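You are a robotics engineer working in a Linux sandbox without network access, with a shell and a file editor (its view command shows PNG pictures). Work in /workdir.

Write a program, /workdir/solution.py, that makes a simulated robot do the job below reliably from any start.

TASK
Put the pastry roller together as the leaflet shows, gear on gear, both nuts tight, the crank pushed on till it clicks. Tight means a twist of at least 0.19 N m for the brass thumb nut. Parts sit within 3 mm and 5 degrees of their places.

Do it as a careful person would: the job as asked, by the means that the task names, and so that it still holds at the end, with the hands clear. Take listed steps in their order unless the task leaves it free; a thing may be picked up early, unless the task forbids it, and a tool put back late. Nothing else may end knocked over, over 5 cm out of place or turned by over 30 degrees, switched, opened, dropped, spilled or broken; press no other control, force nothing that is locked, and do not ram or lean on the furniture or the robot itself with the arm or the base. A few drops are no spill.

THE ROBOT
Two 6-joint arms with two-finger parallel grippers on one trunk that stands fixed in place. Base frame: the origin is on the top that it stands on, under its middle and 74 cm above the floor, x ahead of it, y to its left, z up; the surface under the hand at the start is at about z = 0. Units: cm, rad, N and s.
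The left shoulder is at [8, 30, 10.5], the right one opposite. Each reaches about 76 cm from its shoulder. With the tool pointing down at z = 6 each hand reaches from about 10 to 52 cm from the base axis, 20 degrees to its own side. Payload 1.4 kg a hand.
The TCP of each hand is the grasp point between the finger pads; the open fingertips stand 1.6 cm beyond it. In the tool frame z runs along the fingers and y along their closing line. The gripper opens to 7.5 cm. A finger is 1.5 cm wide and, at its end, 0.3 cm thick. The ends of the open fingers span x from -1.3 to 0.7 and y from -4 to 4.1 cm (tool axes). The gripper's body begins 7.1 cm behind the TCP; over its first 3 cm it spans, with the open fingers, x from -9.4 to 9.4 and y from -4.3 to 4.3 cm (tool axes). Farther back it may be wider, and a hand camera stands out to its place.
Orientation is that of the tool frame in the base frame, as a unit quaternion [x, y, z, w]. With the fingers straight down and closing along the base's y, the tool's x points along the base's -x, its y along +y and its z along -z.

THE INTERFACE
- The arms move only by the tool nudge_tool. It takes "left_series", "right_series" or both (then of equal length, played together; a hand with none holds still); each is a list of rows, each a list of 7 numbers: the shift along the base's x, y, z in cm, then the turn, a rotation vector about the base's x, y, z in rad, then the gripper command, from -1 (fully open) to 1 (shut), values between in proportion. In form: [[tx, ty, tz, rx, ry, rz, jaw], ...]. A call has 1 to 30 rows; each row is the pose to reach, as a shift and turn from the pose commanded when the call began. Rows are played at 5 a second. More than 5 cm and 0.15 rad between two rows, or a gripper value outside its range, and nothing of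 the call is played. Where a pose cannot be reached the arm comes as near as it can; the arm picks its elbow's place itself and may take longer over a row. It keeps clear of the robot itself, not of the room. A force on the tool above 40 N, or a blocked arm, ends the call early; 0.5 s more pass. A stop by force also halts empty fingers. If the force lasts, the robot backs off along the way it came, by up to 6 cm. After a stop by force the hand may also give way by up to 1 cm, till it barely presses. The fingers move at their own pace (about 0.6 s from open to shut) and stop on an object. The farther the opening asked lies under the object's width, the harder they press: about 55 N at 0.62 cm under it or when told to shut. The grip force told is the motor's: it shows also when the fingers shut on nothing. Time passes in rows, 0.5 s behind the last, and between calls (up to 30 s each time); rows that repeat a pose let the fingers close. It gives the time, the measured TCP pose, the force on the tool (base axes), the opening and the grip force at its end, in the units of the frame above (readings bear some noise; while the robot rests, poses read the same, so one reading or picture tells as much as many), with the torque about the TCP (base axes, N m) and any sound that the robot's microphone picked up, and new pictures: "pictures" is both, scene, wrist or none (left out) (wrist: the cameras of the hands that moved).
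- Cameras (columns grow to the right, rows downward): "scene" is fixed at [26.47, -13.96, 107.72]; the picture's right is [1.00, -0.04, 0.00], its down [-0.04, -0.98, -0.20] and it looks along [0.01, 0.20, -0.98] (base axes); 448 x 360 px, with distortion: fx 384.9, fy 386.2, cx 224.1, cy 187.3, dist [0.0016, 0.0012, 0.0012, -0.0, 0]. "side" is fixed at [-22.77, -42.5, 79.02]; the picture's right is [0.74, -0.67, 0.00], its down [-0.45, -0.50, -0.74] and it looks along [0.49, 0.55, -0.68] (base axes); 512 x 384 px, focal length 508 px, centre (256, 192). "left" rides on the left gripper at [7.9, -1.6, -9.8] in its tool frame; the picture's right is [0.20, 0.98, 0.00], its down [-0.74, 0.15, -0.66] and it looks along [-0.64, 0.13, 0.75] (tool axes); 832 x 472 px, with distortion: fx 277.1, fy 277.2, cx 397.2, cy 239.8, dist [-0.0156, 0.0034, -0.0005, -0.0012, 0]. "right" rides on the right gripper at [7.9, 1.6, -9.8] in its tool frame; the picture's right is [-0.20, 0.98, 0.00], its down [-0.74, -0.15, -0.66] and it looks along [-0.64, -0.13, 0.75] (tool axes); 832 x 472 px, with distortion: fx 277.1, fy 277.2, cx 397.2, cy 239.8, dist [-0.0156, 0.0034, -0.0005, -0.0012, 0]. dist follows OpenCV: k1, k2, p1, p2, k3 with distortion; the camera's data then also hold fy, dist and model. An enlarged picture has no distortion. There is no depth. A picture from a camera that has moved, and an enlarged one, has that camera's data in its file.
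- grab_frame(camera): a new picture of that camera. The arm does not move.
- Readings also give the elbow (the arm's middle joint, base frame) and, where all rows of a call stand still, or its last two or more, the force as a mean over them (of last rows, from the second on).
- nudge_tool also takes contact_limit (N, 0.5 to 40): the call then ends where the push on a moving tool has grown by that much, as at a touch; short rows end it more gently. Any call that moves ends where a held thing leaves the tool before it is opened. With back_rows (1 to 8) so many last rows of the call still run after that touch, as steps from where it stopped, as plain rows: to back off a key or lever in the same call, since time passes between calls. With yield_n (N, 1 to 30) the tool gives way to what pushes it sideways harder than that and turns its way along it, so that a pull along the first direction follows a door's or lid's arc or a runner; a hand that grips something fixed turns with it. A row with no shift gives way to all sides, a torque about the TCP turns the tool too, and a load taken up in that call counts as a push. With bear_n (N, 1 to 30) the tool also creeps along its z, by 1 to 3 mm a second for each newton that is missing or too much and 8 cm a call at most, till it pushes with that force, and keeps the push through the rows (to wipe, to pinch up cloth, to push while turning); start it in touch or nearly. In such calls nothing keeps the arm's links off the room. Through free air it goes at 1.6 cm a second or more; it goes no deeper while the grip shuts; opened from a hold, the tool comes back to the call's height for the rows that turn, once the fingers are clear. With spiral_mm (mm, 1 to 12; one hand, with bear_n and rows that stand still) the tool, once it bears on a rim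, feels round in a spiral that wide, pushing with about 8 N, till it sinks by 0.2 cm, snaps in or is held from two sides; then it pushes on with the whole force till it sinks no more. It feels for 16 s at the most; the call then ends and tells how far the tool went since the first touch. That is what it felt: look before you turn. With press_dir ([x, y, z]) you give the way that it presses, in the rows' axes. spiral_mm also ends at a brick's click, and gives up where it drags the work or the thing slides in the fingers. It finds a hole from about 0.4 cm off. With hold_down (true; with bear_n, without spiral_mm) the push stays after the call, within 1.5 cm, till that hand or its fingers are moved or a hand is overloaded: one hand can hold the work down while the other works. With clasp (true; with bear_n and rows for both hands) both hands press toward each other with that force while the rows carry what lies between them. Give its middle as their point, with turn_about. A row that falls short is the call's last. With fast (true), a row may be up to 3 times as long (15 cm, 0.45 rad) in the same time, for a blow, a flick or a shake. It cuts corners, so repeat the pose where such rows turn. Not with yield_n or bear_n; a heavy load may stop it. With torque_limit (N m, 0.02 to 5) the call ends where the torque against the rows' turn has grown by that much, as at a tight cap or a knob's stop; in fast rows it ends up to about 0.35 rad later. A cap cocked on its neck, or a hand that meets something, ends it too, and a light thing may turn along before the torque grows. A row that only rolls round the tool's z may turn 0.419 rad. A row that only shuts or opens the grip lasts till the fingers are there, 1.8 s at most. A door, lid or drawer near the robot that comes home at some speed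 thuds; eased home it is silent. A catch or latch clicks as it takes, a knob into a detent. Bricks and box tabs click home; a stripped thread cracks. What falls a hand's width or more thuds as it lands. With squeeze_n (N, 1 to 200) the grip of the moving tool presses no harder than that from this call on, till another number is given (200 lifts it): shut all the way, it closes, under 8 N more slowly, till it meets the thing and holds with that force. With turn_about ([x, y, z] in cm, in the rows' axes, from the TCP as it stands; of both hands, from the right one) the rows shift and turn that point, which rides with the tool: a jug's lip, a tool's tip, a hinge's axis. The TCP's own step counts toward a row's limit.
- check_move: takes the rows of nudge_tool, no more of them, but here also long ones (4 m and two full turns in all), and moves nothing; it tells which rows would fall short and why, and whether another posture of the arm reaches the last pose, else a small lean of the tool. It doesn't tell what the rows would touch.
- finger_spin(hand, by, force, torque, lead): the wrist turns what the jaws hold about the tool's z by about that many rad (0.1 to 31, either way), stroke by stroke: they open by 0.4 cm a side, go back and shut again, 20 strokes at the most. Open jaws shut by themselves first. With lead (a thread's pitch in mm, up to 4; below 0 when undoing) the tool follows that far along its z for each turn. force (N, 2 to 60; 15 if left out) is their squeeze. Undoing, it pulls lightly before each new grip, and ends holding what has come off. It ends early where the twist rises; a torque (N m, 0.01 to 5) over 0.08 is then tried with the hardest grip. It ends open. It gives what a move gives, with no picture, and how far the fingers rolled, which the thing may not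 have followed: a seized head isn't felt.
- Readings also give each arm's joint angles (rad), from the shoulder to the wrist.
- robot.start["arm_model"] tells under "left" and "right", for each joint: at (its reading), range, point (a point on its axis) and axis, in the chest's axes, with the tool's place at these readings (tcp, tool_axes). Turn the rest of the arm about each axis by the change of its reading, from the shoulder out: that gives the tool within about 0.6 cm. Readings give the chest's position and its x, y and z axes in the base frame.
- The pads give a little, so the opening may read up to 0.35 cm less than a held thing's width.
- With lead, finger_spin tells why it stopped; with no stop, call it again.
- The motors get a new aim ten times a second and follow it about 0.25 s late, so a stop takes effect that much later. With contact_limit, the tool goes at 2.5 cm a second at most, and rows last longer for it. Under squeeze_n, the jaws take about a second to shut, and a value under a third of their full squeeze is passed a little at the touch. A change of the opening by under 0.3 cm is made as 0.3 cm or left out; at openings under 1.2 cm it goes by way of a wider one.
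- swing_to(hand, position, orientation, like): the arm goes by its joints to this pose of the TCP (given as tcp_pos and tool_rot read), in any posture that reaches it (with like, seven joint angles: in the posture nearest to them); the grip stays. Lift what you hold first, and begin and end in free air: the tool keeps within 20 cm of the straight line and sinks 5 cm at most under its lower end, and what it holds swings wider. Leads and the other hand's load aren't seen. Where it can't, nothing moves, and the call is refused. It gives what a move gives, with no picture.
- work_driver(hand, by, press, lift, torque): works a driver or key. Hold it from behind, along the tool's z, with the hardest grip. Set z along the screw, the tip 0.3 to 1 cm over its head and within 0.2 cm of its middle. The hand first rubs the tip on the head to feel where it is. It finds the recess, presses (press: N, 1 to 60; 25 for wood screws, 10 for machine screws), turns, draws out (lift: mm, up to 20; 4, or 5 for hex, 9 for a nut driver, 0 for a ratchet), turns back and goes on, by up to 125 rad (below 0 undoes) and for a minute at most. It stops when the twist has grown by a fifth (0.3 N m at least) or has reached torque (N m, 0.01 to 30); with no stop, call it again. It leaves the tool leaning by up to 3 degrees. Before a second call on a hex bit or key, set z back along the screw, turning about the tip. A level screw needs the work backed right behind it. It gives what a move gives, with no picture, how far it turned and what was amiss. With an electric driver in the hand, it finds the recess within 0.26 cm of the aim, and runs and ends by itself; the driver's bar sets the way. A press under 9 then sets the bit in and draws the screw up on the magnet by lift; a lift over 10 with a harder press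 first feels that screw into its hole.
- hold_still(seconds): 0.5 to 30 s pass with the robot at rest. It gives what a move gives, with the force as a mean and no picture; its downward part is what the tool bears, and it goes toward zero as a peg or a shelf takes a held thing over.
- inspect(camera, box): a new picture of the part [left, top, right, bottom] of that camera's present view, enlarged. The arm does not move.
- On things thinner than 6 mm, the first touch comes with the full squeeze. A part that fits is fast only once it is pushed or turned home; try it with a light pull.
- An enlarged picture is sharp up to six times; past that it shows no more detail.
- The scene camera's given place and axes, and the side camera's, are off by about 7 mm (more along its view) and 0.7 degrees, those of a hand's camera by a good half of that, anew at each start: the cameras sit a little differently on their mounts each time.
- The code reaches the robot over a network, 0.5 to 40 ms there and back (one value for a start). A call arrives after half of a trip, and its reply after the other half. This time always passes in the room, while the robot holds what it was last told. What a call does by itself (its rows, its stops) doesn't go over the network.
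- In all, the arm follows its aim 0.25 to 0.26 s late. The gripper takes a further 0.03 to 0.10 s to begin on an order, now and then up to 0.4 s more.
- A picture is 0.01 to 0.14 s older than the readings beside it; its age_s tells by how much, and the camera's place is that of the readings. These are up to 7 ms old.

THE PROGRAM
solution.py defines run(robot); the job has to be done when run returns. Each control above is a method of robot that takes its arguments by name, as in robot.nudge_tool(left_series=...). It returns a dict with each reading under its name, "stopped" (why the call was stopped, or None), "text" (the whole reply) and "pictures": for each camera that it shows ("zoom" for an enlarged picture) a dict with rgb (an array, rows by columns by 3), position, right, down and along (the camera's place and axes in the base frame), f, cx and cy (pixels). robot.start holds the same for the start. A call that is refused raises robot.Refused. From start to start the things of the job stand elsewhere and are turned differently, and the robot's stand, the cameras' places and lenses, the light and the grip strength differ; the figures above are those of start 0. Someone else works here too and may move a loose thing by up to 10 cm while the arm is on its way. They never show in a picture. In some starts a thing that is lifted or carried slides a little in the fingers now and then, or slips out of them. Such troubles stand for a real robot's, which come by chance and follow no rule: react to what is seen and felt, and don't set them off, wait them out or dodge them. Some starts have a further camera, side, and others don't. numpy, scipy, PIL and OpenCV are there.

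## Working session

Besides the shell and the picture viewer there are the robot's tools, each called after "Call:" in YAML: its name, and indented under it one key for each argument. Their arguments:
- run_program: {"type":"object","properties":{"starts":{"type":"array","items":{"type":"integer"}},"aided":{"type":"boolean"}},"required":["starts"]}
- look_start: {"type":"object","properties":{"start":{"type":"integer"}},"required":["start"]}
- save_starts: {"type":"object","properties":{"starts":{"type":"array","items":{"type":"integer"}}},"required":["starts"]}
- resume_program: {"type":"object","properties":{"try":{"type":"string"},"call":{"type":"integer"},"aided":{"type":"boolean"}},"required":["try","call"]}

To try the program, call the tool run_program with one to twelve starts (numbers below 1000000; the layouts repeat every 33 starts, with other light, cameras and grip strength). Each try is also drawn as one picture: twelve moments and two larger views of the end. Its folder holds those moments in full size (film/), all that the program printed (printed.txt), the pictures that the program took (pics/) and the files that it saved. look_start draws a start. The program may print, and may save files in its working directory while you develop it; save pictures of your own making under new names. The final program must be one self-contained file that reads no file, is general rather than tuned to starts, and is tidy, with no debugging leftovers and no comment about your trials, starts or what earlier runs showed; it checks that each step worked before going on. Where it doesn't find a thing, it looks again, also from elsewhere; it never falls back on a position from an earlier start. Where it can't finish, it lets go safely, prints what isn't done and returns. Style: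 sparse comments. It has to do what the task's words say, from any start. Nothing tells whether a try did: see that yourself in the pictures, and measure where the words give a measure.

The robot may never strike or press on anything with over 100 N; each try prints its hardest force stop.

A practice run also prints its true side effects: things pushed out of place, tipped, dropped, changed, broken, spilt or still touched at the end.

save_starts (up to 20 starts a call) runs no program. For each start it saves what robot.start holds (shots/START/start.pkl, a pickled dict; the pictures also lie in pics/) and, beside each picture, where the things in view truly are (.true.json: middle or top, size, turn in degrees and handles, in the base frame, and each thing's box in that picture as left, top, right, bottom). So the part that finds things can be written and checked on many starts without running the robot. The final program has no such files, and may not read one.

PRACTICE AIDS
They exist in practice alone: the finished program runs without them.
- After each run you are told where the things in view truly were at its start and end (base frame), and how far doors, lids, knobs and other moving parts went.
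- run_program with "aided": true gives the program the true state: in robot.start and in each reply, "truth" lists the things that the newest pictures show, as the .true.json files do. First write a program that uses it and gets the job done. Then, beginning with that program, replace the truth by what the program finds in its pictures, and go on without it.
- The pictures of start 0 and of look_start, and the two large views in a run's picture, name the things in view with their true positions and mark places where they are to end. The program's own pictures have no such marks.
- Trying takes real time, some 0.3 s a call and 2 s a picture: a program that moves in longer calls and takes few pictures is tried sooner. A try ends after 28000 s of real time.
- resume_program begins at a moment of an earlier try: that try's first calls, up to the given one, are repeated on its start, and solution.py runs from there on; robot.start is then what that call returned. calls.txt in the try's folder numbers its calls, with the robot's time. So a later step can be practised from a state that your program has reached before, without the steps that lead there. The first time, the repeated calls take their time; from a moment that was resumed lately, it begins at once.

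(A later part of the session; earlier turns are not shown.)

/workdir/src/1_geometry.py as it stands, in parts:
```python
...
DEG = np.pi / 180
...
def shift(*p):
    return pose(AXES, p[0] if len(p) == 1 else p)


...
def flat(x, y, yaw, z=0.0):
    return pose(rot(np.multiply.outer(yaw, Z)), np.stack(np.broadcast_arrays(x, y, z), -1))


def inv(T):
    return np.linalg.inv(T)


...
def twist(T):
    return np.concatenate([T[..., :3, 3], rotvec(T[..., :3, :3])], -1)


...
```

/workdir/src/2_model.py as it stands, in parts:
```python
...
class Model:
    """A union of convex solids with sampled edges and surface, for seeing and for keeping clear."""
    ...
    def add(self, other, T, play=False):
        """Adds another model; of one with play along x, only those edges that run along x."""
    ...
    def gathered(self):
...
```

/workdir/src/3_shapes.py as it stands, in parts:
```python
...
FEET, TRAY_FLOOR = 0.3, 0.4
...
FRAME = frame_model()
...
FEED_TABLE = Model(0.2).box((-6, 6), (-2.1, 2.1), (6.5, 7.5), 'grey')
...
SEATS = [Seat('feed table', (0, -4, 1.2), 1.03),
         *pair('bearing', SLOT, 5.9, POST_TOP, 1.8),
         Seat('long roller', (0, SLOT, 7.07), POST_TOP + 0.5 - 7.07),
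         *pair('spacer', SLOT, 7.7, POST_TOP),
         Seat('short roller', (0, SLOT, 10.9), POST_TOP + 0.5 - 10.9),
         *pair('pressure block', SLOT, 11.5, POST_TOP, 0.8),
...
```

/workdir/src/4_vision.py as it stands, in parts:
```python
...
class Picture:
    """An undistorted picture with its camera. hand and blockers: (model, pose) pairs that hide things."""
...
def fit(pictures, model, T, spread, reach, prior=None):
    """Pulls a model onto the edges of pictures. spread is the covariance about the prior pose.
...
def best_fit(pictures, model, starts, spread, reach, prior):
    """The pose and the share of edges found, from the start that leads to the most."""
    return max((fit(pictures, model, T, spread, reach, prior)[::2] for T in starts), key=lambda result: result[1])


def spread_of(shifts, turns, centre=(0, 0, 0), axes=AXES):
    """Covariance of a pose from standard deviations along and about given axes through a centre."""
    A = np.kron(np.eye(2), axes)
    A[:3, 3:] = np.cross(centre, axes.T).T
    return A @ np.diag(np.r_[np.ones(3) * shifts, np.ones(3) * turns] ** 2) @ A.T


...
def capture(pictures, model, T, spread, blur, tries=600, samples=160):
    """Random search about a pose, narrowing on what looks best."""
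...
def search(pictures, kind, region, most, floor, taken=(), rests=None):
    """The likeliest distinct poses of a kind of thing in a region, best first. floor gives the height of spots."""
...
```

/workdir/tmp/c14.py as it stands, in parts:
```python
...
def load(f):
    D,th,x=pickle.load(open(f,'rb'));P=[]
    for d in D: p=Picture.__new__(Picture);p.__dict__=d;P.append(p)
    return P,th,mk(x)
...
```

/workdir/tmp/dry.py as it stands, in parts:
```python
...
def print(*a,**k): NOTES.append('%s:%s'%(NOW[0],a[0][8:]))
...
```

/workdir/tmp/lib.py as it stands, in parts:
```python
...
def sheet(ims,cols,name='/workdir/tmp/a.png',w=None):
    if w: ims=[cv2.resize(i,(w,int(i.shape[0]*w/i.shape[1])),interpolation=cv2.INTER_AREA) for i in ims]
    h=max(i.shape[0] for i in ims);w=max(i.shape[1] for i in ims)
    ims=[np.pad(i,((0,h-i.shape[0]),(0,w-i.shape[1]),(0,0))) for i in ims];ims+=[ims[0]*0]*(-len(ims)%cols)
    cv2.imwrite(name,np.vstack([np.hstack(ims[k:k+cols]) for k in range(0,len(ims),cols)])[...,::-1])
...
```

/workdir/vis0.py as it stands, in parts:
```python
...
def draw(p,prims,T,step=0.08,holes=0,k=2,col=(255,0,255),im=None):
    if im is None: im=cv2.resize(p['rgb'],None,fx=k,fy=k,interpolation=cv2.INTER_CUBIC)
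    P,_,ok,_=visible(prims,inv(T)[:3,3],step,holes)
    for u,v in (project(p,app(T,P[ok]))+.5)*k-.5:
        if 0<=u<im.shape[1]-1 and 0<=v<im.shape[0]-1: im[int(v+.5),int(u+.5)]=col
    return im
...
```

View /workdir/runs/048_start353/film.png

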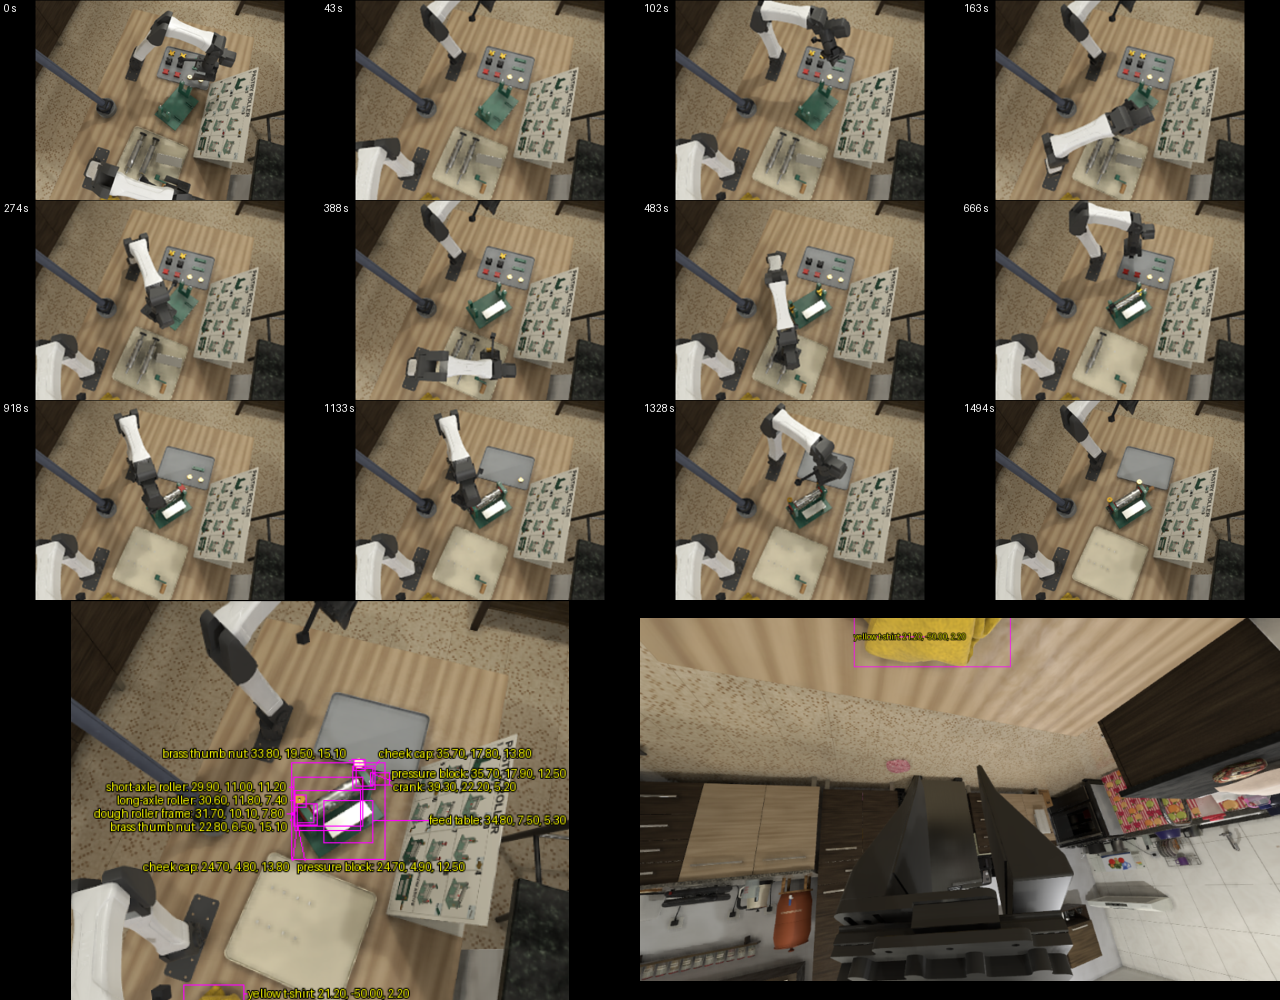

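```bash
cd /workdir && cat >> tmp/m48.py <<'EOF'
for k,a in zip(D,A): print(k,'table',a[8].round(2),'crank',a[11].round(2),'long',a[6].round(2))
EOF
python tmp/m48.py | tail -12; sed -n 1,98p src/3_shapes.py; ls runs/048_start356/pics | wc -l; ls runs/048_start356/pics | head -150 | tr '\n' ' '
```

```text
345 table [-0.03 -3.88] crank [14.09  2.34] long [0.57 2.04]
346 table [ 0.13 -3.89] crank [14.08  2.38] long [0.54 1.95]
347 table [-0.08 -4.02] crank [14.13  2.09] long [0.55 1.95]
348 table [ 0.05 -3.97] crank [14.09  2.06] long [0.53 1.92]
349 table [-0.17 -3.98] crank [14.05  1.83] long [0.52 2.02]
350 table [-0.03 -3.98] crank [14.08  2.05] long [0.48 2.07]
351 table [ 0.07 -3.94] crank [14.19  1.98] long [0.54 1.91]
352 table [-0.05 -4.  ] crank [14.15  2.08] long [0.56 1.97]
353 table [ 0.   -4.05] crank [14.15  1.96] long [0.6  1.94]
354 table [-0.08 -3.93] crank [14.15  2.01] long [0.6  1.96]
355 table [-0.03 -3.98] crank [14.15  1.82] long [0.55 2.03]
356 table [ 0.89 -3.64] crank [14.15  1.99] long [0.57 1.98]


# The frame's own axes: x toward the crank, y away from the feed table.
CHEEK, SLOT, POST_TOP, STUD_TOP, STUD = 8.5, 2.0, 12.9, 15.35, 4.5
FEET, TRAY_FLOOR = 0.3, 0.4


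def frame_model():
    m = Model(0.3, 'green').box((-10.5, 10.5), (-7, 7), (0, 1.2))
    for side in (-1, 1):
        x = side * CHEEK
        m.box((x - 0.8, x + 0.8), (-1.4, 5.4), (1, 5.9))
        m.rod((x, -0.5, 12.5), (x, -0.5, 14.2), 0.29, 'steel').rod((x, STUD, 12.5), (x, STUD, 15.3), 0.28, 'steel')
        for k in (-1, 1):
            m.box((x - 0.8, x + 0.8), (SLOT + 1.3 * k, SLOT + 3.4 * k), (5.8, POST_TOP))
            m.box((5 * side + 0.26 * k, 5 * side + 0.63 * k), (-6.37, -1.63), (1, 2.23))
            m.box((5 * side - 0.63, 5 * side + 0.63), (2 * k - 4, 2.37 * k - 4), (1, 2.23))
    return m.done(0.04)


def block_model(colour, height, notch):
    m = Model(0.12, colour)
    for xs, y in (((-1.35, -0.86), 1.7), ((-0.87, 0.87), 1.26), ((0.86, 1.35), 1.7)):
        m.box(xs, (-y, y), (0, height - notch))
        for k in (-1, 1) if notch else ():
            m.box(xs, (0.56 * k, y * k), (height - notch - 0.01, height))
    return m.done(0.02)


def roller_model(end):
    m = Model(0.25, 'steel').rod((-6.85, 0, 0), (6.85, 0, 0), 1.8).rod((-7.05, 0, 0), (7.05, 0, 0), 1.6)
    return m.rod((-11.02, 0, 0), (end, 0, 0), 0.49).rod((-11, 0, 0), (-10.2, 0, 0), 1.85, 'black').done()


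def crank_model():
    m = Model(0.12, 'green').rod((0, 0, 0), (2.35, 0, 0), 1.1).box((1.77, 2.27), (0, 4.95), (-0.62, 0.62))
    m.rod((2.82, 4.41, 0), (6.63, 4.41, 0), 1.1, 'wood').rod((2.43, 4.41, 0), (7.04, 4.41, 0), 0.7, 'wood')
    return m.ring(0 * X, -X, 0.68).done()


def tray_model(length, width):
    m = Model(0.8, 'steel').box((-length, length), (-width, width), (0, TRAY_FLOOR))
    for k in (-1, 1):
        m.box((k * length, k * (length - 0.6)), (-width, width), (0.1, 1.2))
        m.box((-length, length), (k * width, k * (width - 0.6)), (0.1, 1.2))
    return m.done()


@functools.cache
def fingers_model(opening):
    """Both fingers in the tool's frame."""
    m = Model(0.3, 'black', halo=0.12, contour=True)
    cuts = ((1.6, (-0.61, 0.62), (0, 0.27)), (-1.09, (-2.93, 0.62), (0.065, 0.76)),
            (-4, (-4.78, 0.64), (0.135, 1.95)), (-7.1, (-9.3, 0.72), (0.2, 3.1)))
    for side in (-1, 1):
        faces = [[(x, side * (opening / 2 + y), z) for x in xs for y in ys] for z, xs, ys in cuts]
        for near, far in zip(faces, faces[1:]):
            m.convex(near + far)
    m.done()
    m.edges = m.edges[m.edges[:, 2] > -3.8]
    return m


def camera_model(mount):
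    m = Model(0.8).rod((-3, 0, -12), mount[:3, 3] - 1.2 * mount[:3, 2], 0.6)
    return m.convex(apply(mount, np.array(list(itertools.product((-1.4, 1.4), (-1.4, 1.4), (-2.7, 0)))))).done()


PALM = Model(0.8, halo=0.4).box((-9.4, 1), (-4.3, 4.3), (-8.8, -7.1)).box((-9.2, -6), (-2, 2), (-11.2, -8))
PALM.rod((-4.4, 0, -8), (-4.4, 0, -20), 3.3).box((-9.4, 1), (-4.3, 4.3), (-7.2, -6.25)).done()
FRAME = frame_model()
BEARING = block_model('brass', 1.8, 1.12)
SPACER = block_model('black', 3.8, 1.1)
PRESSURE = block_model('red', 1.44, 0)
CAP = Model(0.12, 'green').box((-0.9, 0.9), (-3.5, 3.5), (0, 1.1))
CAP.ring(2.5 * Y + 1.1 * Z, Z, 0.37).ring(-2.5 * Y + 1.1 * Z, Z, 0.37).done(0.01)
NUT = Model(0.1, 'brass').rod((0, 0, 0.5), (0, 0, 1.6), 1.275).rod((0, 0, 0), (0, 0, 0.6), 0.7)
NUT.ring(1.6 * Z, Z, 0.33).ring(0 * Z, -Z, 0.42).done()
LONG_ROLLER, SHORT_ROLLER = roller_model(12.4), roller_model(10.0)
AXLE_END = Model(0.1).rod((10.4, 0, 0), (12.4, 0, 0), 0.49).done()
PEGS = Model(0.5).box((-6, -3), (-2, 2), (-1.8, -0.9)).box((3, 6), (-2, 2), (-1.8, -0.9)).done()  # round a roller
FEED_TABLE = Model(0.2).box((-6, 6), (-2.1, 2.1), (6.5, 7.5), 'grey')
FEED_TABLE.box((-5.2, -4.8), (-1.93, 1.93), (0, 6.6)).box((4.8, 5.2), (-1.93, 1.93), (0, 6.6)).done(0.01)
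CRANK = crank_model()
ARM_LINKS = {0: Model(1.5).rod((0, 0, 0), (0, 0, 14), 5).done(),
             1: Model(1.5).rod((0, 0, 0), (0, 0, 29), 4.2).done(),
             2: Model(1.5).rod((1, 0, 6), (26.5, 0, 6), 3.8).rod((0, 0, -2), (3, 0, 8), 5).done(),
             3: Model(1.2).rod((7.4, 0, -3.4), (7.4, 0, 6.5), 3.3).rod((0, 0, 0), (7.4, 0, 3), 3.6).done()}
TRUNK = Model(1.5).rod((0.5, 0, 0), (0.5, 0, 6), 4.8).rod((0.5, 0, 6), (-20, 0, 60), 2.5)
TRUNK.box((2.3, 9.7), (20, 40), (0, 2)).box((2.3, 9.7), (-40, -20), (0, 2)).done()
FAR_SIDE = Model(3).convex([(x, y, z) for x, z in ((50, 0), (70, 0), (68, 28)) for y in (-70, 70)]).done()
UNSEEN = Model(3).box((17, 70), (-70, 70), (0, 16)).box((47, 70), (-70, 70), (0, 26)).done()


def turns(axis, degrees):
    return turn(axis, np.array(degrees) * DEG)


290
000_left.json 000_left.png 000_right.json 000_right.png 000_scene.json 000_scene.png 000_side.json 000_side.png 009_zoom.json 009_zoom.png 011_left.json 011_left.png 015_left.json 015_left.png 018_left.json 018_left.png 022_zoom.json 022_zoom.png 024_right.json 024_right.png 027_right.json 027_right.png 029_right.json 029_right.png 036_zoom.json 036_zoom.png 039_zoom.json 039_zoom.png 043_zoom.json 043_zoom.png 046_zoom.json 046_zoom.png 051_zoom.json 051_zoom.png 054_zoom.json 054_zoom.png 058_zoom.json 058_zoom.png 061_zoom.json 061_zoom.png 063_zoom.json 063_zoom.png 067_zoom.json 067_zoom.png 073_zoom.json 073_zoom.png 075_zoom.json 075_zoom.png 078_zoom.json 078_zoom.png 080_zoom.json 080_zoom.png 084_zoom.json 084_zoom.png 086_zoom.json 086_zoom.png 089_zoom.json 089_zoom.png 092_zoom.json 092_zoom.png 095_zoom.json 095_zoom.png 098_zoom.json 098_zoom.png 103_zoom.json 103_zoom.png 104_zoom.json 104_zoom.png 106_zoom.json 106_zoom.png 117_zoom.json 117_zoom.png 121_zoom.json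 121_zoom.png 125_zoom.json 125_zoom.png 134_zoom.json 134_zoom.png 142_zoom.json 142_zoom.png 145_zoom.json 145_zoom.png 149_zoom.json 149_zoom.png 153_zoom.json 153_zoom.png 155_zoom.json 155_zoom.png 158_zoom.json 158_zoom.png 163_zoom.json 163_zoom.png 164_zoom.json 164_zoom.png 166_zoom.json 166_zoom.png 176_zoom.json 176_zoom.png 178_zoom.json 178_zoom.png 181_zoom.json 181_zoom.png 184_zoom.json 184_zoom.png 185_zoom.json 185_zoom.png 188_zoom.json 188_zoom.png 197_zoom.json 197_zoom.png 201_zoom.json 201_zoom.png 204_zoom.json 204_zoom.png 208_zoom.json 208_zoom.png 217_zoom.json 217_zoom.png 220_zoom.json 220_zoom.png 226_zoom.json 226_zoom.png 227_zoom.json 227_zoom.png 229_zoom.json 229_zoom.png 237_zoom.json 237_zoom.png 240_zoom.json 240_zoom.png 243_zoom.json 243_zoom.png 247_zoom.json 247_zoom.png 248_zoom.json 248_zoom.png 250_zoom.json 250_zoom.png 260_zoom.json 260_zoom.png 262_zoom.json 262_zoom.png 265_zoom.json 265_zoom.png 268_zoom.json 268_zoom.png 275_zoom.json 275_zoom.png 278_zoom.json 278_zoom.png 
```

View /workdir/runs/048_start356/film.png

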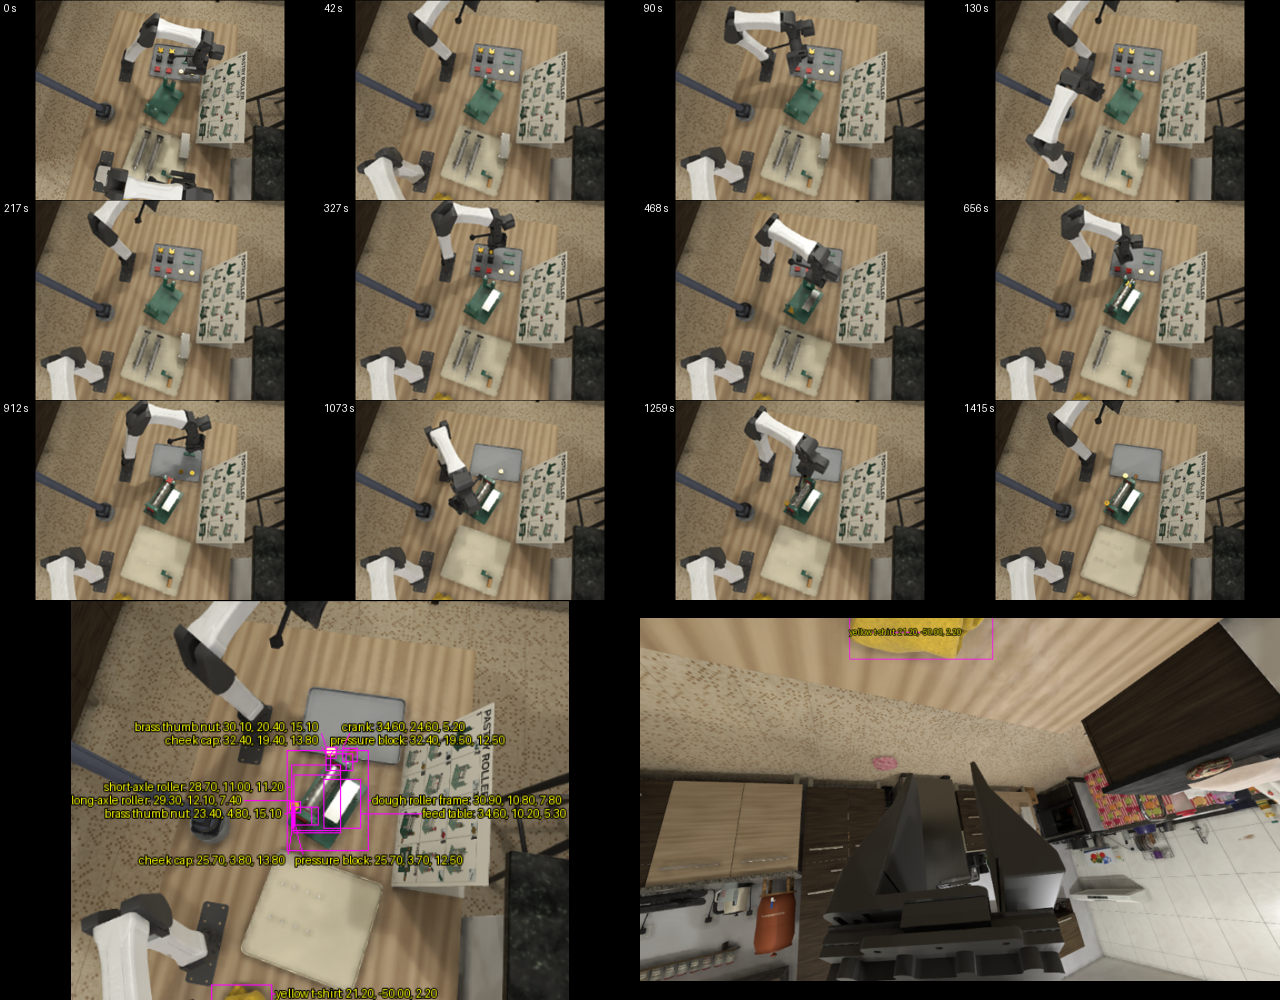

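```bash
cd /workdir && sed -n 88,125p runs/048_start356/calls.txt | tr '\n' ';'; python - <<'EOF'
exec(open('/workdir/tmp/lib.py').read())
ims=[cv2.imread('/workdir/runs/048_start356/pics/%03d_zoom.png'%n)[...,::-1] for n in (98,103,104,106,117,134)]
print([i.shape for i in ims])
ims=[cv2.resize(i,None,fx=640/max(i.shape),fy=640/max(i.shape),interpolation=cv2.INTER_AREA) for i in ims]
sheet(ims,3)
EOF
```

```text
88 302.3 s nudge_tool;89 303.4 s nudge_tool;90 305.0 s nudge_tool;91 305.0 s inspect;92 310.5 s nudge_tool;93 313.7 s nudge_tool;94 313.7 s inspect;95 318.5 s nudge_tool;96 321.8 s nudge_tool;97 322.9 s nudge_tool;98 322.9 s inspect;99 324.9 s nudge_tool;100 325.7 s nudge_tool;101 327.0 s nudge_tool;102 329.3 s nudge_tool;103 332.4 s nudge_tool;104 339.1 s nudge_tool;105 341.2 s nudge_tool;106 341.2 s inspect;107 347.6 s nudge_tool;108 349.7 s nudge_tool;109 352.8 s nudge_tool;110 355.9 s nudge_tool;111 362.5 s nudge_tool;112 364.4 s nudge_tool;113 364.4 s inspect;114 370.6 s nudge_tool;115 370.6 s inspect;116 381.6 s nudge_tool;117 388.1 s nudge_tool;118 390.1 s nudge_tool;119 390.1 s inspect;120 396.8 s nudge_tool;121 399.5 s nudge_tool;122 399.5 s inspect;123 404.6 s nudge_tool;124 404.6 s inspect;125 409.4 s nudge_tool;[(474, 832, 3), (474, 832, 3), (474, 832, 3), (474, 832, 3), (474, 832, 3), (474, 832, 3)]
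```

View /workdir/tmp/a.png

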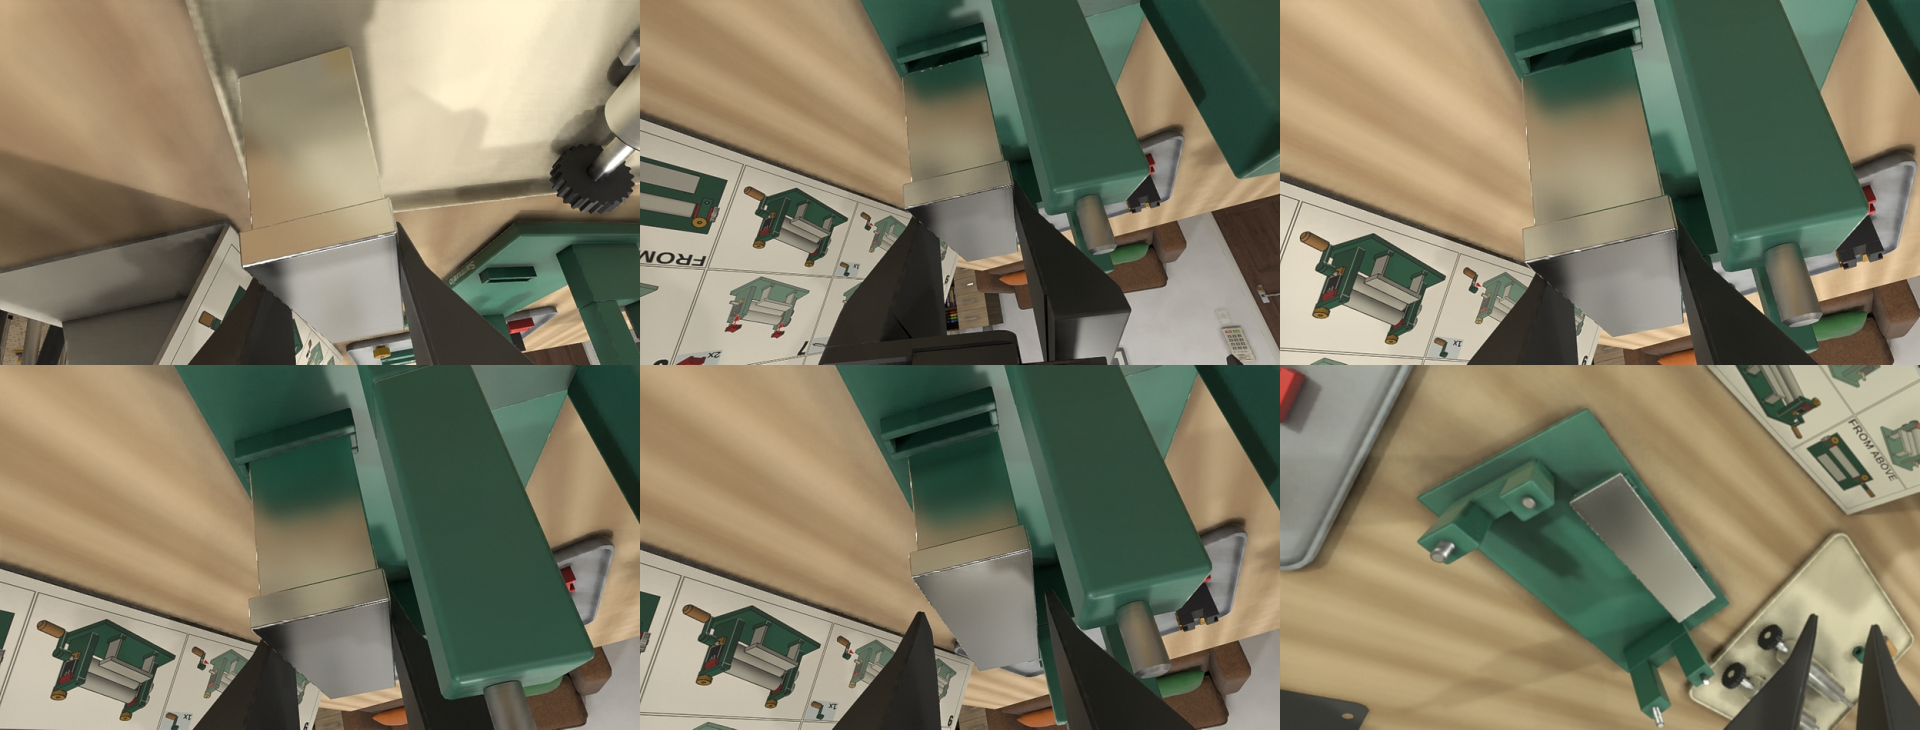

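```bash
cd /workdir && sed -n 60,92p runs/048_start356/calls.txt | tr '\n' ';'; echo; cat runs/048_start356/pics/106_zoom.json; echo; cat runs/048_start356/pics/117_zoom.json; echo; grep -h -B14 "gauge feed" runs/044_*/log.txt | grep -v "see_held\|lowest" | cut -c1-170 | head -90
```

```text
60 217.2 s nudge_tool;61 223.5 s nudge_tool;62 223.5 s inspect;63 228.4 s nudge_tool;64 228.4 s inspect;65 247.3 s nudge_tool;66 247.3 s inspect;67 253.3 s nudge_tool;68 258.6 s nudge_tool;69 258.6 s inspect;70 262.3 s nudge_tool;71 262.3 s inspect;72 267.1 s nudge_tool;73 268.8 s nudge_tool;74 268.8 s inspect;75 271.0 s nudge_tool;76 277.7 s nudge_tool;77 278.4 s nudge_tool;78 278.4 s inspect;79 278.4 s inspect;80 283.0 s nudge_tool;81 283.1 s inspect;82 286.6 s nudge_tool;83 289.9 s nudge_tool;84 293.2 s nudge_tool;85 295.0 s nudge_tool;86 298.1 s nudge_tool;87 301.2 s nudge_tool;88 302.3 s nudge_tool;89 303.4 s nudge_tool;90 305.0 s nudge_tool;91 305.0 s inspect;92 310.5 s nudge_tool;
{"position": [27.08, -2.48, 14.24], "right": [-0.8165, 0.5639, 0.1236], "down": [0.27, 0.1839, 0.9451], "along": [0.5103, 0.8051, -0.3024], "f": 430.6, "cx": 441.5, "cy": 376.5, "age_s": 0.113}
{"position": [27.34, -2.58, 15.71], "right": [-0.8232, 0.5511, 0.1365], "down": [0.2838, 0.1913, 0.9396], "along": [0.4916, 0.8123, -0.3139], "f": 429.9, "cx": 454.8, "cy": 376.4, "age_s": 0.136}
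[153 439s 651] see_frame [np.float64(0.58)] [-0.04 -0.01 -0.01 -0.05 -0.16  0.08]
[154 444s 657]     learn [ 0.11 -0.03 -0.5 ] [  3.2  -15.81   5.49  -3.35  -1.27  -1.6 ] [ 0.51 -1.99 -5.81 -6.09 -3.99 -0.74]
[155 444s 658] see_frame [np.float64(0.56)] [ 0.07 -0.05  0.    0.09 -0.13 -0.03]
[156 447s 662]     learn [-0.03 -0.05 -0.27] [-0.19 -5.06 -2.01  0.44 -0.57  5.07] [  3.08 -14.64  -1.42  -8.76  -5.    -2.02]
[157 450s 667]     learn [-0.06 -0.11 -0.17] [-0.66 -0.36 -4.91 -0.04  2.52 -3.06] [  2.93 -18.69  -3.03  -8.41  -5.46   2.03]
[158 454s 671]     learn [-0.12 -0.05 -0.09] [-2.82 -0.83 -1.12 -3.19  2.91 -2.48] [  2.6  -18.87  -5.48  -8.43  -4.2    0.5 ]
[158 454s 671] before [-0.15  0.02  1.24]
[159 456s 673] after [ 0.01 -0.03  0.36] [1.6, 3.3, -0.5]
[159 456s 673] seated 0.0
[160 457s 674] after [0.03 0.01 0.04] [1.4, 2.3, -0.5]
[163 459s 677] gauge feed table 0.67 [-0.07  0.03 -0.05  0.42  0.02 -0.16] [-0.03 -0.07 -0.05]
--
[117 378s 572]     learn [-0.23 -0.1  -0.21] [-5.72 -3.46 -5.75 -4.12 -0.66 -1.65] [0. 0. 0. 0. 0. 0.]
[119 378s 575] see_frame [np.float64(0.51)] [ 0.07  0.02  0.02  0.18 -0.1   0.07]
[120 382s 580]     learn [-0.    0.05  0.08] [-2.25  2.38  1.72 -0.77 -0.   -1.32] [-4.57 -2.77 -4.6  -3.29 -0.52 -1.32]
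[121 382s 581] see_frame [np.float64(0.48)] [-0.04  0.04 -0.01  0.02  0.03  0.02]
[122 386s 585]     learn [ 0.02  0.03 -0.02] [-0.43 -3.23  1.1  -0.4   0.41 -4.89] [-6.38 -0.87 -3.23 -3.91 -0.52 -2.38]
[122 386s 585] before [0.   0.02 1.31]
[123 387s 587] after [-0.02  0.02  0.27] [1.5, -0.6, -0.6]
[123 387s 587] seated 0.0
[124 389s 589] after [-0.05  0.02  0.  ] [2.5, 1.2, 1.8]
[127 391s 593] gauge feed table 0.53 [-0.11 -0.03 -0.09 -0.12  0.33  0.28] [-0.04 -0.   -0.02]
--
[208 558s 782] see_frame [np.float64(0.51)] [ 0.01 -0.03  0.   -0.05 -0.    0.13]
[209 562s 787]     learn [-0.11  0.1  -0.16] [-3.28 -4.24  1.05  0.28  0.65 -1.99] [  0.76   0.11 -12.42  -3.11   0.98   1.9 ]
[210 565s 793]     learn [ 0.04 -0.12 -0.14] [ 0.82 -1.73 -2.01 -0.8   3.61 -1.75] [ -1.86  -3.29 -11.59  -2.89   1.5    0.3 ]
[211 569s 797]     learn [-0.12  0.06 -0.31] [-1.98 -3.46 -6.06  5.21 -2.9   1.58] [ -1.45  -4.15 -12.59  -3.29   3.3   -0.58]
[211 569s 797] before [-0.01  0.16  1.01]
[212 570s 800] after [0.08 0.08 0.47] [2.8, 2.8, 0.5]
[212 570s 800] seated 0.0
[213 572s 801] after [ 0.06  0.1  -0.01] [3.0, 6.1, 2.7]
[216 574s 805] gauge feed table 0.53 [ 0.04 -0.01 -0.15 -0.23  0.54  0.03] [-0.06 -0.04 -0.07]
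--
[116 357s 531] see_frame [np.float64(0.53)] [ 0.13 -0.13  0.02 -0.02 -0.22 -0.17]
[117 362s 536]     learn [0.01 0.14 0.13] [-1.58 -2.41  8.46 -3.64 -0.33  0.99] [  1.86   3.89 -19.14   0.68   0.39   0.96]
[118 362s 537] see_frame [np.float64(0.55)] [ 0.01  0.12 -0.01  0.18 -0.16  0.1 ]
[119 365s 542]     learn [-0.17  0.09 -0.18] [-5.44 -5.12  1.69 -2.23  3.08 -3.01] [  0.6    1.96 -12.38  -2.23   0.13   1.76]
[120 368s 546]     learn [-0.05 -0.01 -0.25] [-0.28 -5.07 -1.02 -0.15 -1.13 -0.48] [ -3.75  -2.14 -11.03  -4.01   2.59  -0.65]
[121 372s 550]     learn [ 0.   -0.13 -0.3 ] [ 1.21 -6.31 -0.47 -3.19  1.38 -1.27] [ -3.89  -4.67 -11.53  -4.09   2.03  -0.89]
[121 372s 550] before [-0.17 -0.08  1.01]
[122 374s 552] after [-0.03  0.    0.12] [2.5, 2.3, -0.6]
[122 374s 552] seated 0.0
[123 375s 554] after [ 0.07 -0.05  0.02] [2.5, 4.6, 2.3]
[126 377s 557] gauge feed table 0.62 [-0.11  0.01 -0.06  0.5  -0.03  0.08] [-0.04 -0.04 -0.02]
--
[105 358s 531] see_frame [np.float64(0.55)] [ 0.03 -0.14 -0.   -0.06 -0.31 -0.46]
[106 363s 537]     learn [-0.07 -0.04 -0.46] [-0.03 -9.   -2.53  0.04 -2.96  4.31] [ 1.18 -0.25 -2.79 -4.69  0.22 -4.09]
[107 363s 539] see_frame [np.float64(0.6)] [-0.01 -0.01 -0.02  0.07 -0.02  0.21]
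[108 367s 544]     learn [-0.02 -0.01 -0.33] [-0.46 -7.31 -0.63  0.44  0.25 -0.34] [ 1.16 -7.46 -4.82 -4.66 -2.14 -0.65]
[109 370s 549]     learn [-0.08 -0.01 -0.22] [-1.6  -5.88  1.58 -3.22  0.68 -1.39] [  0.79 -13.3   -5.32  -4.31  -1.94  -0.92]
[110 373s 554]     learn [-0.02 -0.07 -0.17] [ 0.41 -0.17 -5.93  3.21 -0.54  3.16] [ -0.01 -16.24  -4.53  -5.92  -1.6   -1.62]
[110 373s 554] before [-0.08 -0.03  1.15]
[111 375s 556] after [-0.04  0.06  0.18] [1.8, 3.8, -1.3]
[111 375s 556] seated 0.0
[112 376s 558] after [0.01 0.1  0.04] [4.5, 6.3, 3.4]
[115 379s 561] gauge feed table 0.55 [ 0.09  0.08 -0.05  0.54 -0.1   0.19] [-0.04  0.05 -0.04]
--
[181 505s 715] see_frame [np.float64(0.56)] [-0.07  0.02  0.01  0.14 -0.05  0.13]
[182 510s 721]     learn [-0.11 -0.07 -0.03] [-0.23 -1.09  1.37 -5.93 -1.02 -2.43] [ 1.76 -1.89 -2.14 -7.64  2.06  0.88]
[183 510s 722] see_frame [np.float64(0.39)] [ 0.04 -0.13 -0.03 -0.25 -0.05 -0.5 ]
[184 514s 727]     learn [-0.03  0.05 -0.16] [-1.85 -1.72 -3.27  3.96  1.61  0.6 ] [  1.58  -2.76  -1.04 -12.38   1.25  -1.06]
[185 517s 732]     learn [-0.03  0.06 -0.05] [-1.56  0.58 -3.27  4.22  0.43  0.6 ] [ 0.1  -4.14 -3.65 -9.21  2.54 -0.59]
[186 520s 736]     learn [-0.03 -0.08 -0.1 ] [ 0.28  0.2  -3.67  0.42  0.66 -0.09] [-0.68 -3.85 -5.29 -7.1   2.75 -0.29]
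[186 520s 736] before [-0.1  -0.01  1.23]
[187 522s 739] after [0.01 0.01 0.34] [1.4, 2.2, -0.2]
[187 522s 739] seated 0.0
[188 523s 740] after [ 0.01 -0.02 -0.02] [0.7, 1.6, -1.1]
[191 526s 744] gauge feed table 0.65 [-0.07  0.02 -0.04  0.34  0.   -0.19] [-0.04  0.02 -0.05]
--
[170 479s 776] see_frame [np.float64(0.55)] [ 0.04  0.01  0.02  0.09 -0.2   0.04]
[171 484s 783]     learn [-0.01 -0.13 -0.14] [ 0.31 -0.48 -4.37  0.21  1.44  1.86] [ -0.66 -12.04   0.14  -6.59  -4.53   0.95]
[172 484s 784] see_frame [np.float64(0.53)] [-0.02  0.03 -0.01  0.03 -0.01 -0.02]
[173 487s 789]     learn [-0.   -0.1  -0.16] [ 0.7  -1.5  -4.15  1.23  0.47  0.57] [ -0.42 -12.42  -3.36  -6.42  -3.38   2.44]
[174 490s 794]     learn [-0.06 -0.05  0.01] [-1.8   0.86 -0.29 -3.11  1.83 -3.52] [  0.14 -13.61  -6.68  -5.44  -3.     2.89]
[175 494s 798]     learn [0.05 0.01 0.03] [ 2.15 -1.79  3.58 -2.84 -1.47 -1.71] [ -0.76 -13.18  -6.82  -6.99  -2.09   1.13]
[175 494s 798] before [ 0.04 -0.01  1.36]
[176 496s 801] after [0.05 0.11 0.49] [1.1, 0.2, -1.2]
[176 496s 801] seated 0.0
[177 497s 802] after [0.05 0.11 0.07] [0.2, 0.8, 0.1]
[180 499s 806] gauge feed table 0.61 [-0.06 -0.02 -0.02  0.16  0.02  0.02] [-0.02 -0.1   0.01]
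--
[163 448s 658] see_frame [np.float64(0.54)] [ 0.05 -0.07 -0.01 -0.07 -0.12  0.16]
[164 452s 663]     learn [-0.1  -0.05 -0.17] [-1.51 -3.79  0.68 -4.51  0.27 -0.38] [-1.52  0.28 -5.78 -9.71  7.21 -2.14]
[165 452s 664] see_frame [np.float64(0.54)] [ 0.03  0.07  0.    0.16  0.01 -0.09]
[166 456s 670]     learn [-0.03  0.02 -0.1 ] [ 1.   -2.13 -0.72  1.19 -4.34 -0.29] [ -2.73  -2.75  -5.23 -13.31   7.43  -2.44]
[167 459s 674]     learn [ 0.04 -0.01 -0.08] [ 0.41 -0.57 -2.37  3.28  1.    0.82] [ -1.93  -4.45  -5.81 -12.36   3.96  -2.68]
[168 462s 679]     learn [ 0.01 -0.06 -0.07] [ 2.14 -0.82 -0.87 -0.82 -3.29  1.25] [ -1.72  -4.74  -7.   -10.72   4.46  -2.27]
[168 462s 679] before [-0.06 -0.01  1.26]
[169 464s 681] after [-0.05  0.07  0.45] [0.7, -1.6, 0.3]
[169 464s 681] seated 0.0
```

View /workdir/runs/048_start356/pics/106_zoom.png

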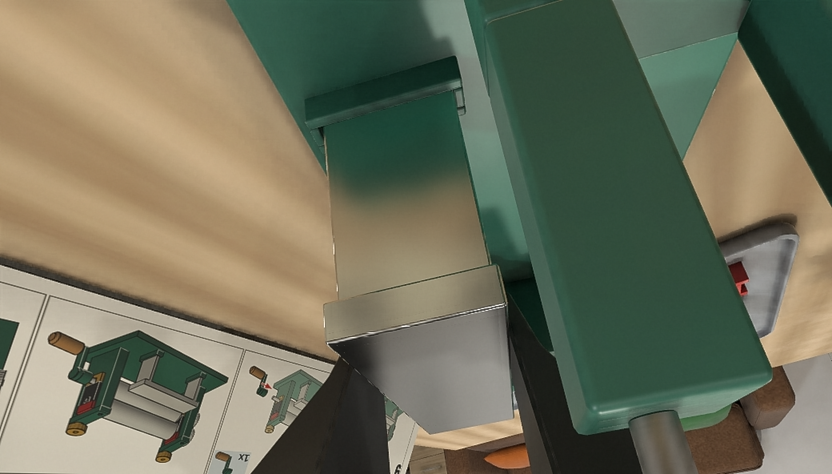

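```bash
cd /workdir && cat > tmp/t48.py <<'EOF'
exec(open('/workdir/tmp/off2.py').read())
import json
say=lambda *a:0
def pic(n,run='048_start356'):
    d=json.load(open('/workdir/runs/%s/pics/%03d_zoom.json'%(run,n))); d['rgb']=cv2.imread('/workdir/runs/%s/pics/%03d_zoom.png'%(run,n))[...,::-1]
    return Picture(d)
F=flat(30.9,10.8,67*DEG,FEET); seat=SEATS[0]; ims=[]
for n,off in ((103,(0,0,2.5)),(106,(0,0,1.4)),(117,(.89,.36,0))):
    p=pic(n); T=F
    spread = spread_of(0.4, 2.5 * DEG, (inv(T) @ p.camera)[:3, 3]) + spread_of(0.3, .5 * DEG)
    M=Model(.2).add(FRAME,np.eye(4)).add(FEED_TABLE,shift(off)@seat.pose); M.gathered()
    T=capture([p],M,T,spread,.5,2000,400)
    for r in (.5,.3): T,_,f=fit([p],M,T,16*spread,r)
    P=T@shift(off)@seat.pose
    for _ in range(2):
        p.blockers=[(FEED_TABLE,P)]; T,told,f=fit([p],FRAME,T,16*spread,.2)
        p.blockers=[(FRAME,T)]; P=capture([p],FEED_TABLE,P,spread_of(.3,1.5*DEG),.15,600); P,t2,g=fit([p],FEED_TABLE,P,spread_of(.5,3*DEG),.15)
    print(n,f,g,twist(inv(T@seat.pose)@P)*[1,1,1,57,57,57], np.sqrt(np.diag(inv(t2)))*[1,1,1,57,57,57],np.sqrt(np.diag(inv(told)))*[1,1,1,57,57,57])
    ims.append(draw(p,[(FEED_TABLE,P)])); p.blockers=[(FEED_TABLE,P)]; draw(p,[(FRAME,T)],im=ims[-1])
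p.blockers=[(FRAME,T)]; home=T@seat.pose
spread = spread_of(0.06 + 0.4 * seat.out, (2 + 3 * seat.out) * DEG)
H,found=best_fit([p],FEED_TABLE,(home,capture([p],FEED_TABLE,home,spread,.25,200)),spread,.15,home)
print('home',found,twist(inv(home)@H)*[1,1,1,57,57,57]); ims.append(draw(p,[(FEED_TABLE,H)]))
sheet(ims,2)
EOF
python tmp/t48.py; grep -h "gauge" runs/04[467]_*/log.txt runs/03[6-9]_*/log.txt | python -c "
import sys,re,collections,numpy as np
np.set_printoptions(precision=2,suppress=True,linewidth=200)
D=collections.defaultdict(list)
for l in sys.stdin:
    m=re.search(r'gauge ([a-z ]+) ([\d.]+) \[(.*?)\]',l)
    if m: D[m[1]].append([float(m[2])]+[float(x) for x in m[3].split()])
for k,v in D.items():
    v=np.array(v); print(k,len(v),'found',np.percentile(v[:,0],[0,5,50]),'p95',np.percentile(np.abs(v[:,1:]),95,0),'max',np.abs(v[v[:,0]>.35,1:]).max(0))
"
```

```text
103 0.200953170596329 0.6005162527363052 [ 0.376 -0.196  2.384 -0.982 -1.166 -1.049] [0.016 0.015 0.009 0.128 0.062 0.085] [0.014 0.013 0.019 0.069 0.103 0.068]
106 0.2851332614495675 0.5220988787145674 [-0.156 -0.139  1.105 -0.281  0.998 -1.932] [0.016 0.015 0.011 0.123 0.077 0.069] [0.018 0.009 0.016 0.054 0.104 0.058]
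117 0.4262637810369861 0.6281543646882455 [ 1.009  0.202 -0.093 -0.727 -0.274 -0.141] [0.028 0.017 0.012 0.135 0.094 0.07 ] [0.008 0.008 0.012 0.051 0.057 0.04 ]
home 0.35425223331270733 [ 0.02   0.154  0.711 -0.135 -0.23  -0.289]
feed table 48 found [0.43 0.48 0.59] p95 [0.14 0.09 0.15 0.9  0.89 0.43] max [0.14 0.14 0.19 4.43 3.21 1.73]
bearing 90 found [0.55 0.57 0.67] p95 [0.08 0.09 0.11 1.17 1.33 1.2 ] max [0.11 0.12 0.15 2.63 2.9  1.64]
long roller 47 found [0.48 0.55 0.72] p95 [0.13 0.11 0.17 0.   1.04 0.48] max [0.17 0.13 0.2  0.   1.24 0.61]
spacer 88 found [0.47 0.56 0.62] p95 [0.07 0.12 0.17 0.82 0.51 0.51] max [0.11 0.16 0.2  1.09 0.78 0.71]
short roller 47 found [0.5  0.51 0.67] p95 [0.14 0.12 0.14 0.   0.78 0.45] max [0.19 0.15 0.2  0.   1.34 0.64]
pressure block 88 found [0.6  0.63 0.72] p95 [0.07 0.14 0.23 0.83 1.08 0.84] max [0.11 0.19 0.36 1.01 2.47 1.04]
cap 89 found [0.55 0.59 0.67] p95 [0.09 0.15 0.18 1.05 2.08 0.77] max [0.1  0.17 0.3  1.23 2.38 0.95]
nut 491 found [0.53 0.58 0.64] p95 [0.07 0.06 0.54 1.23 1.63 0.  ] max [0.12 0.11 0.67 1.77 1.99 0.01]
crank 46 found [0.17 0.28 0.47] p95 [ 0.21  0.08  0.11 12.13  1.18  1.12] max [ 0.38  0.1   0.13 15.61  1.26  1.3 ]
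```

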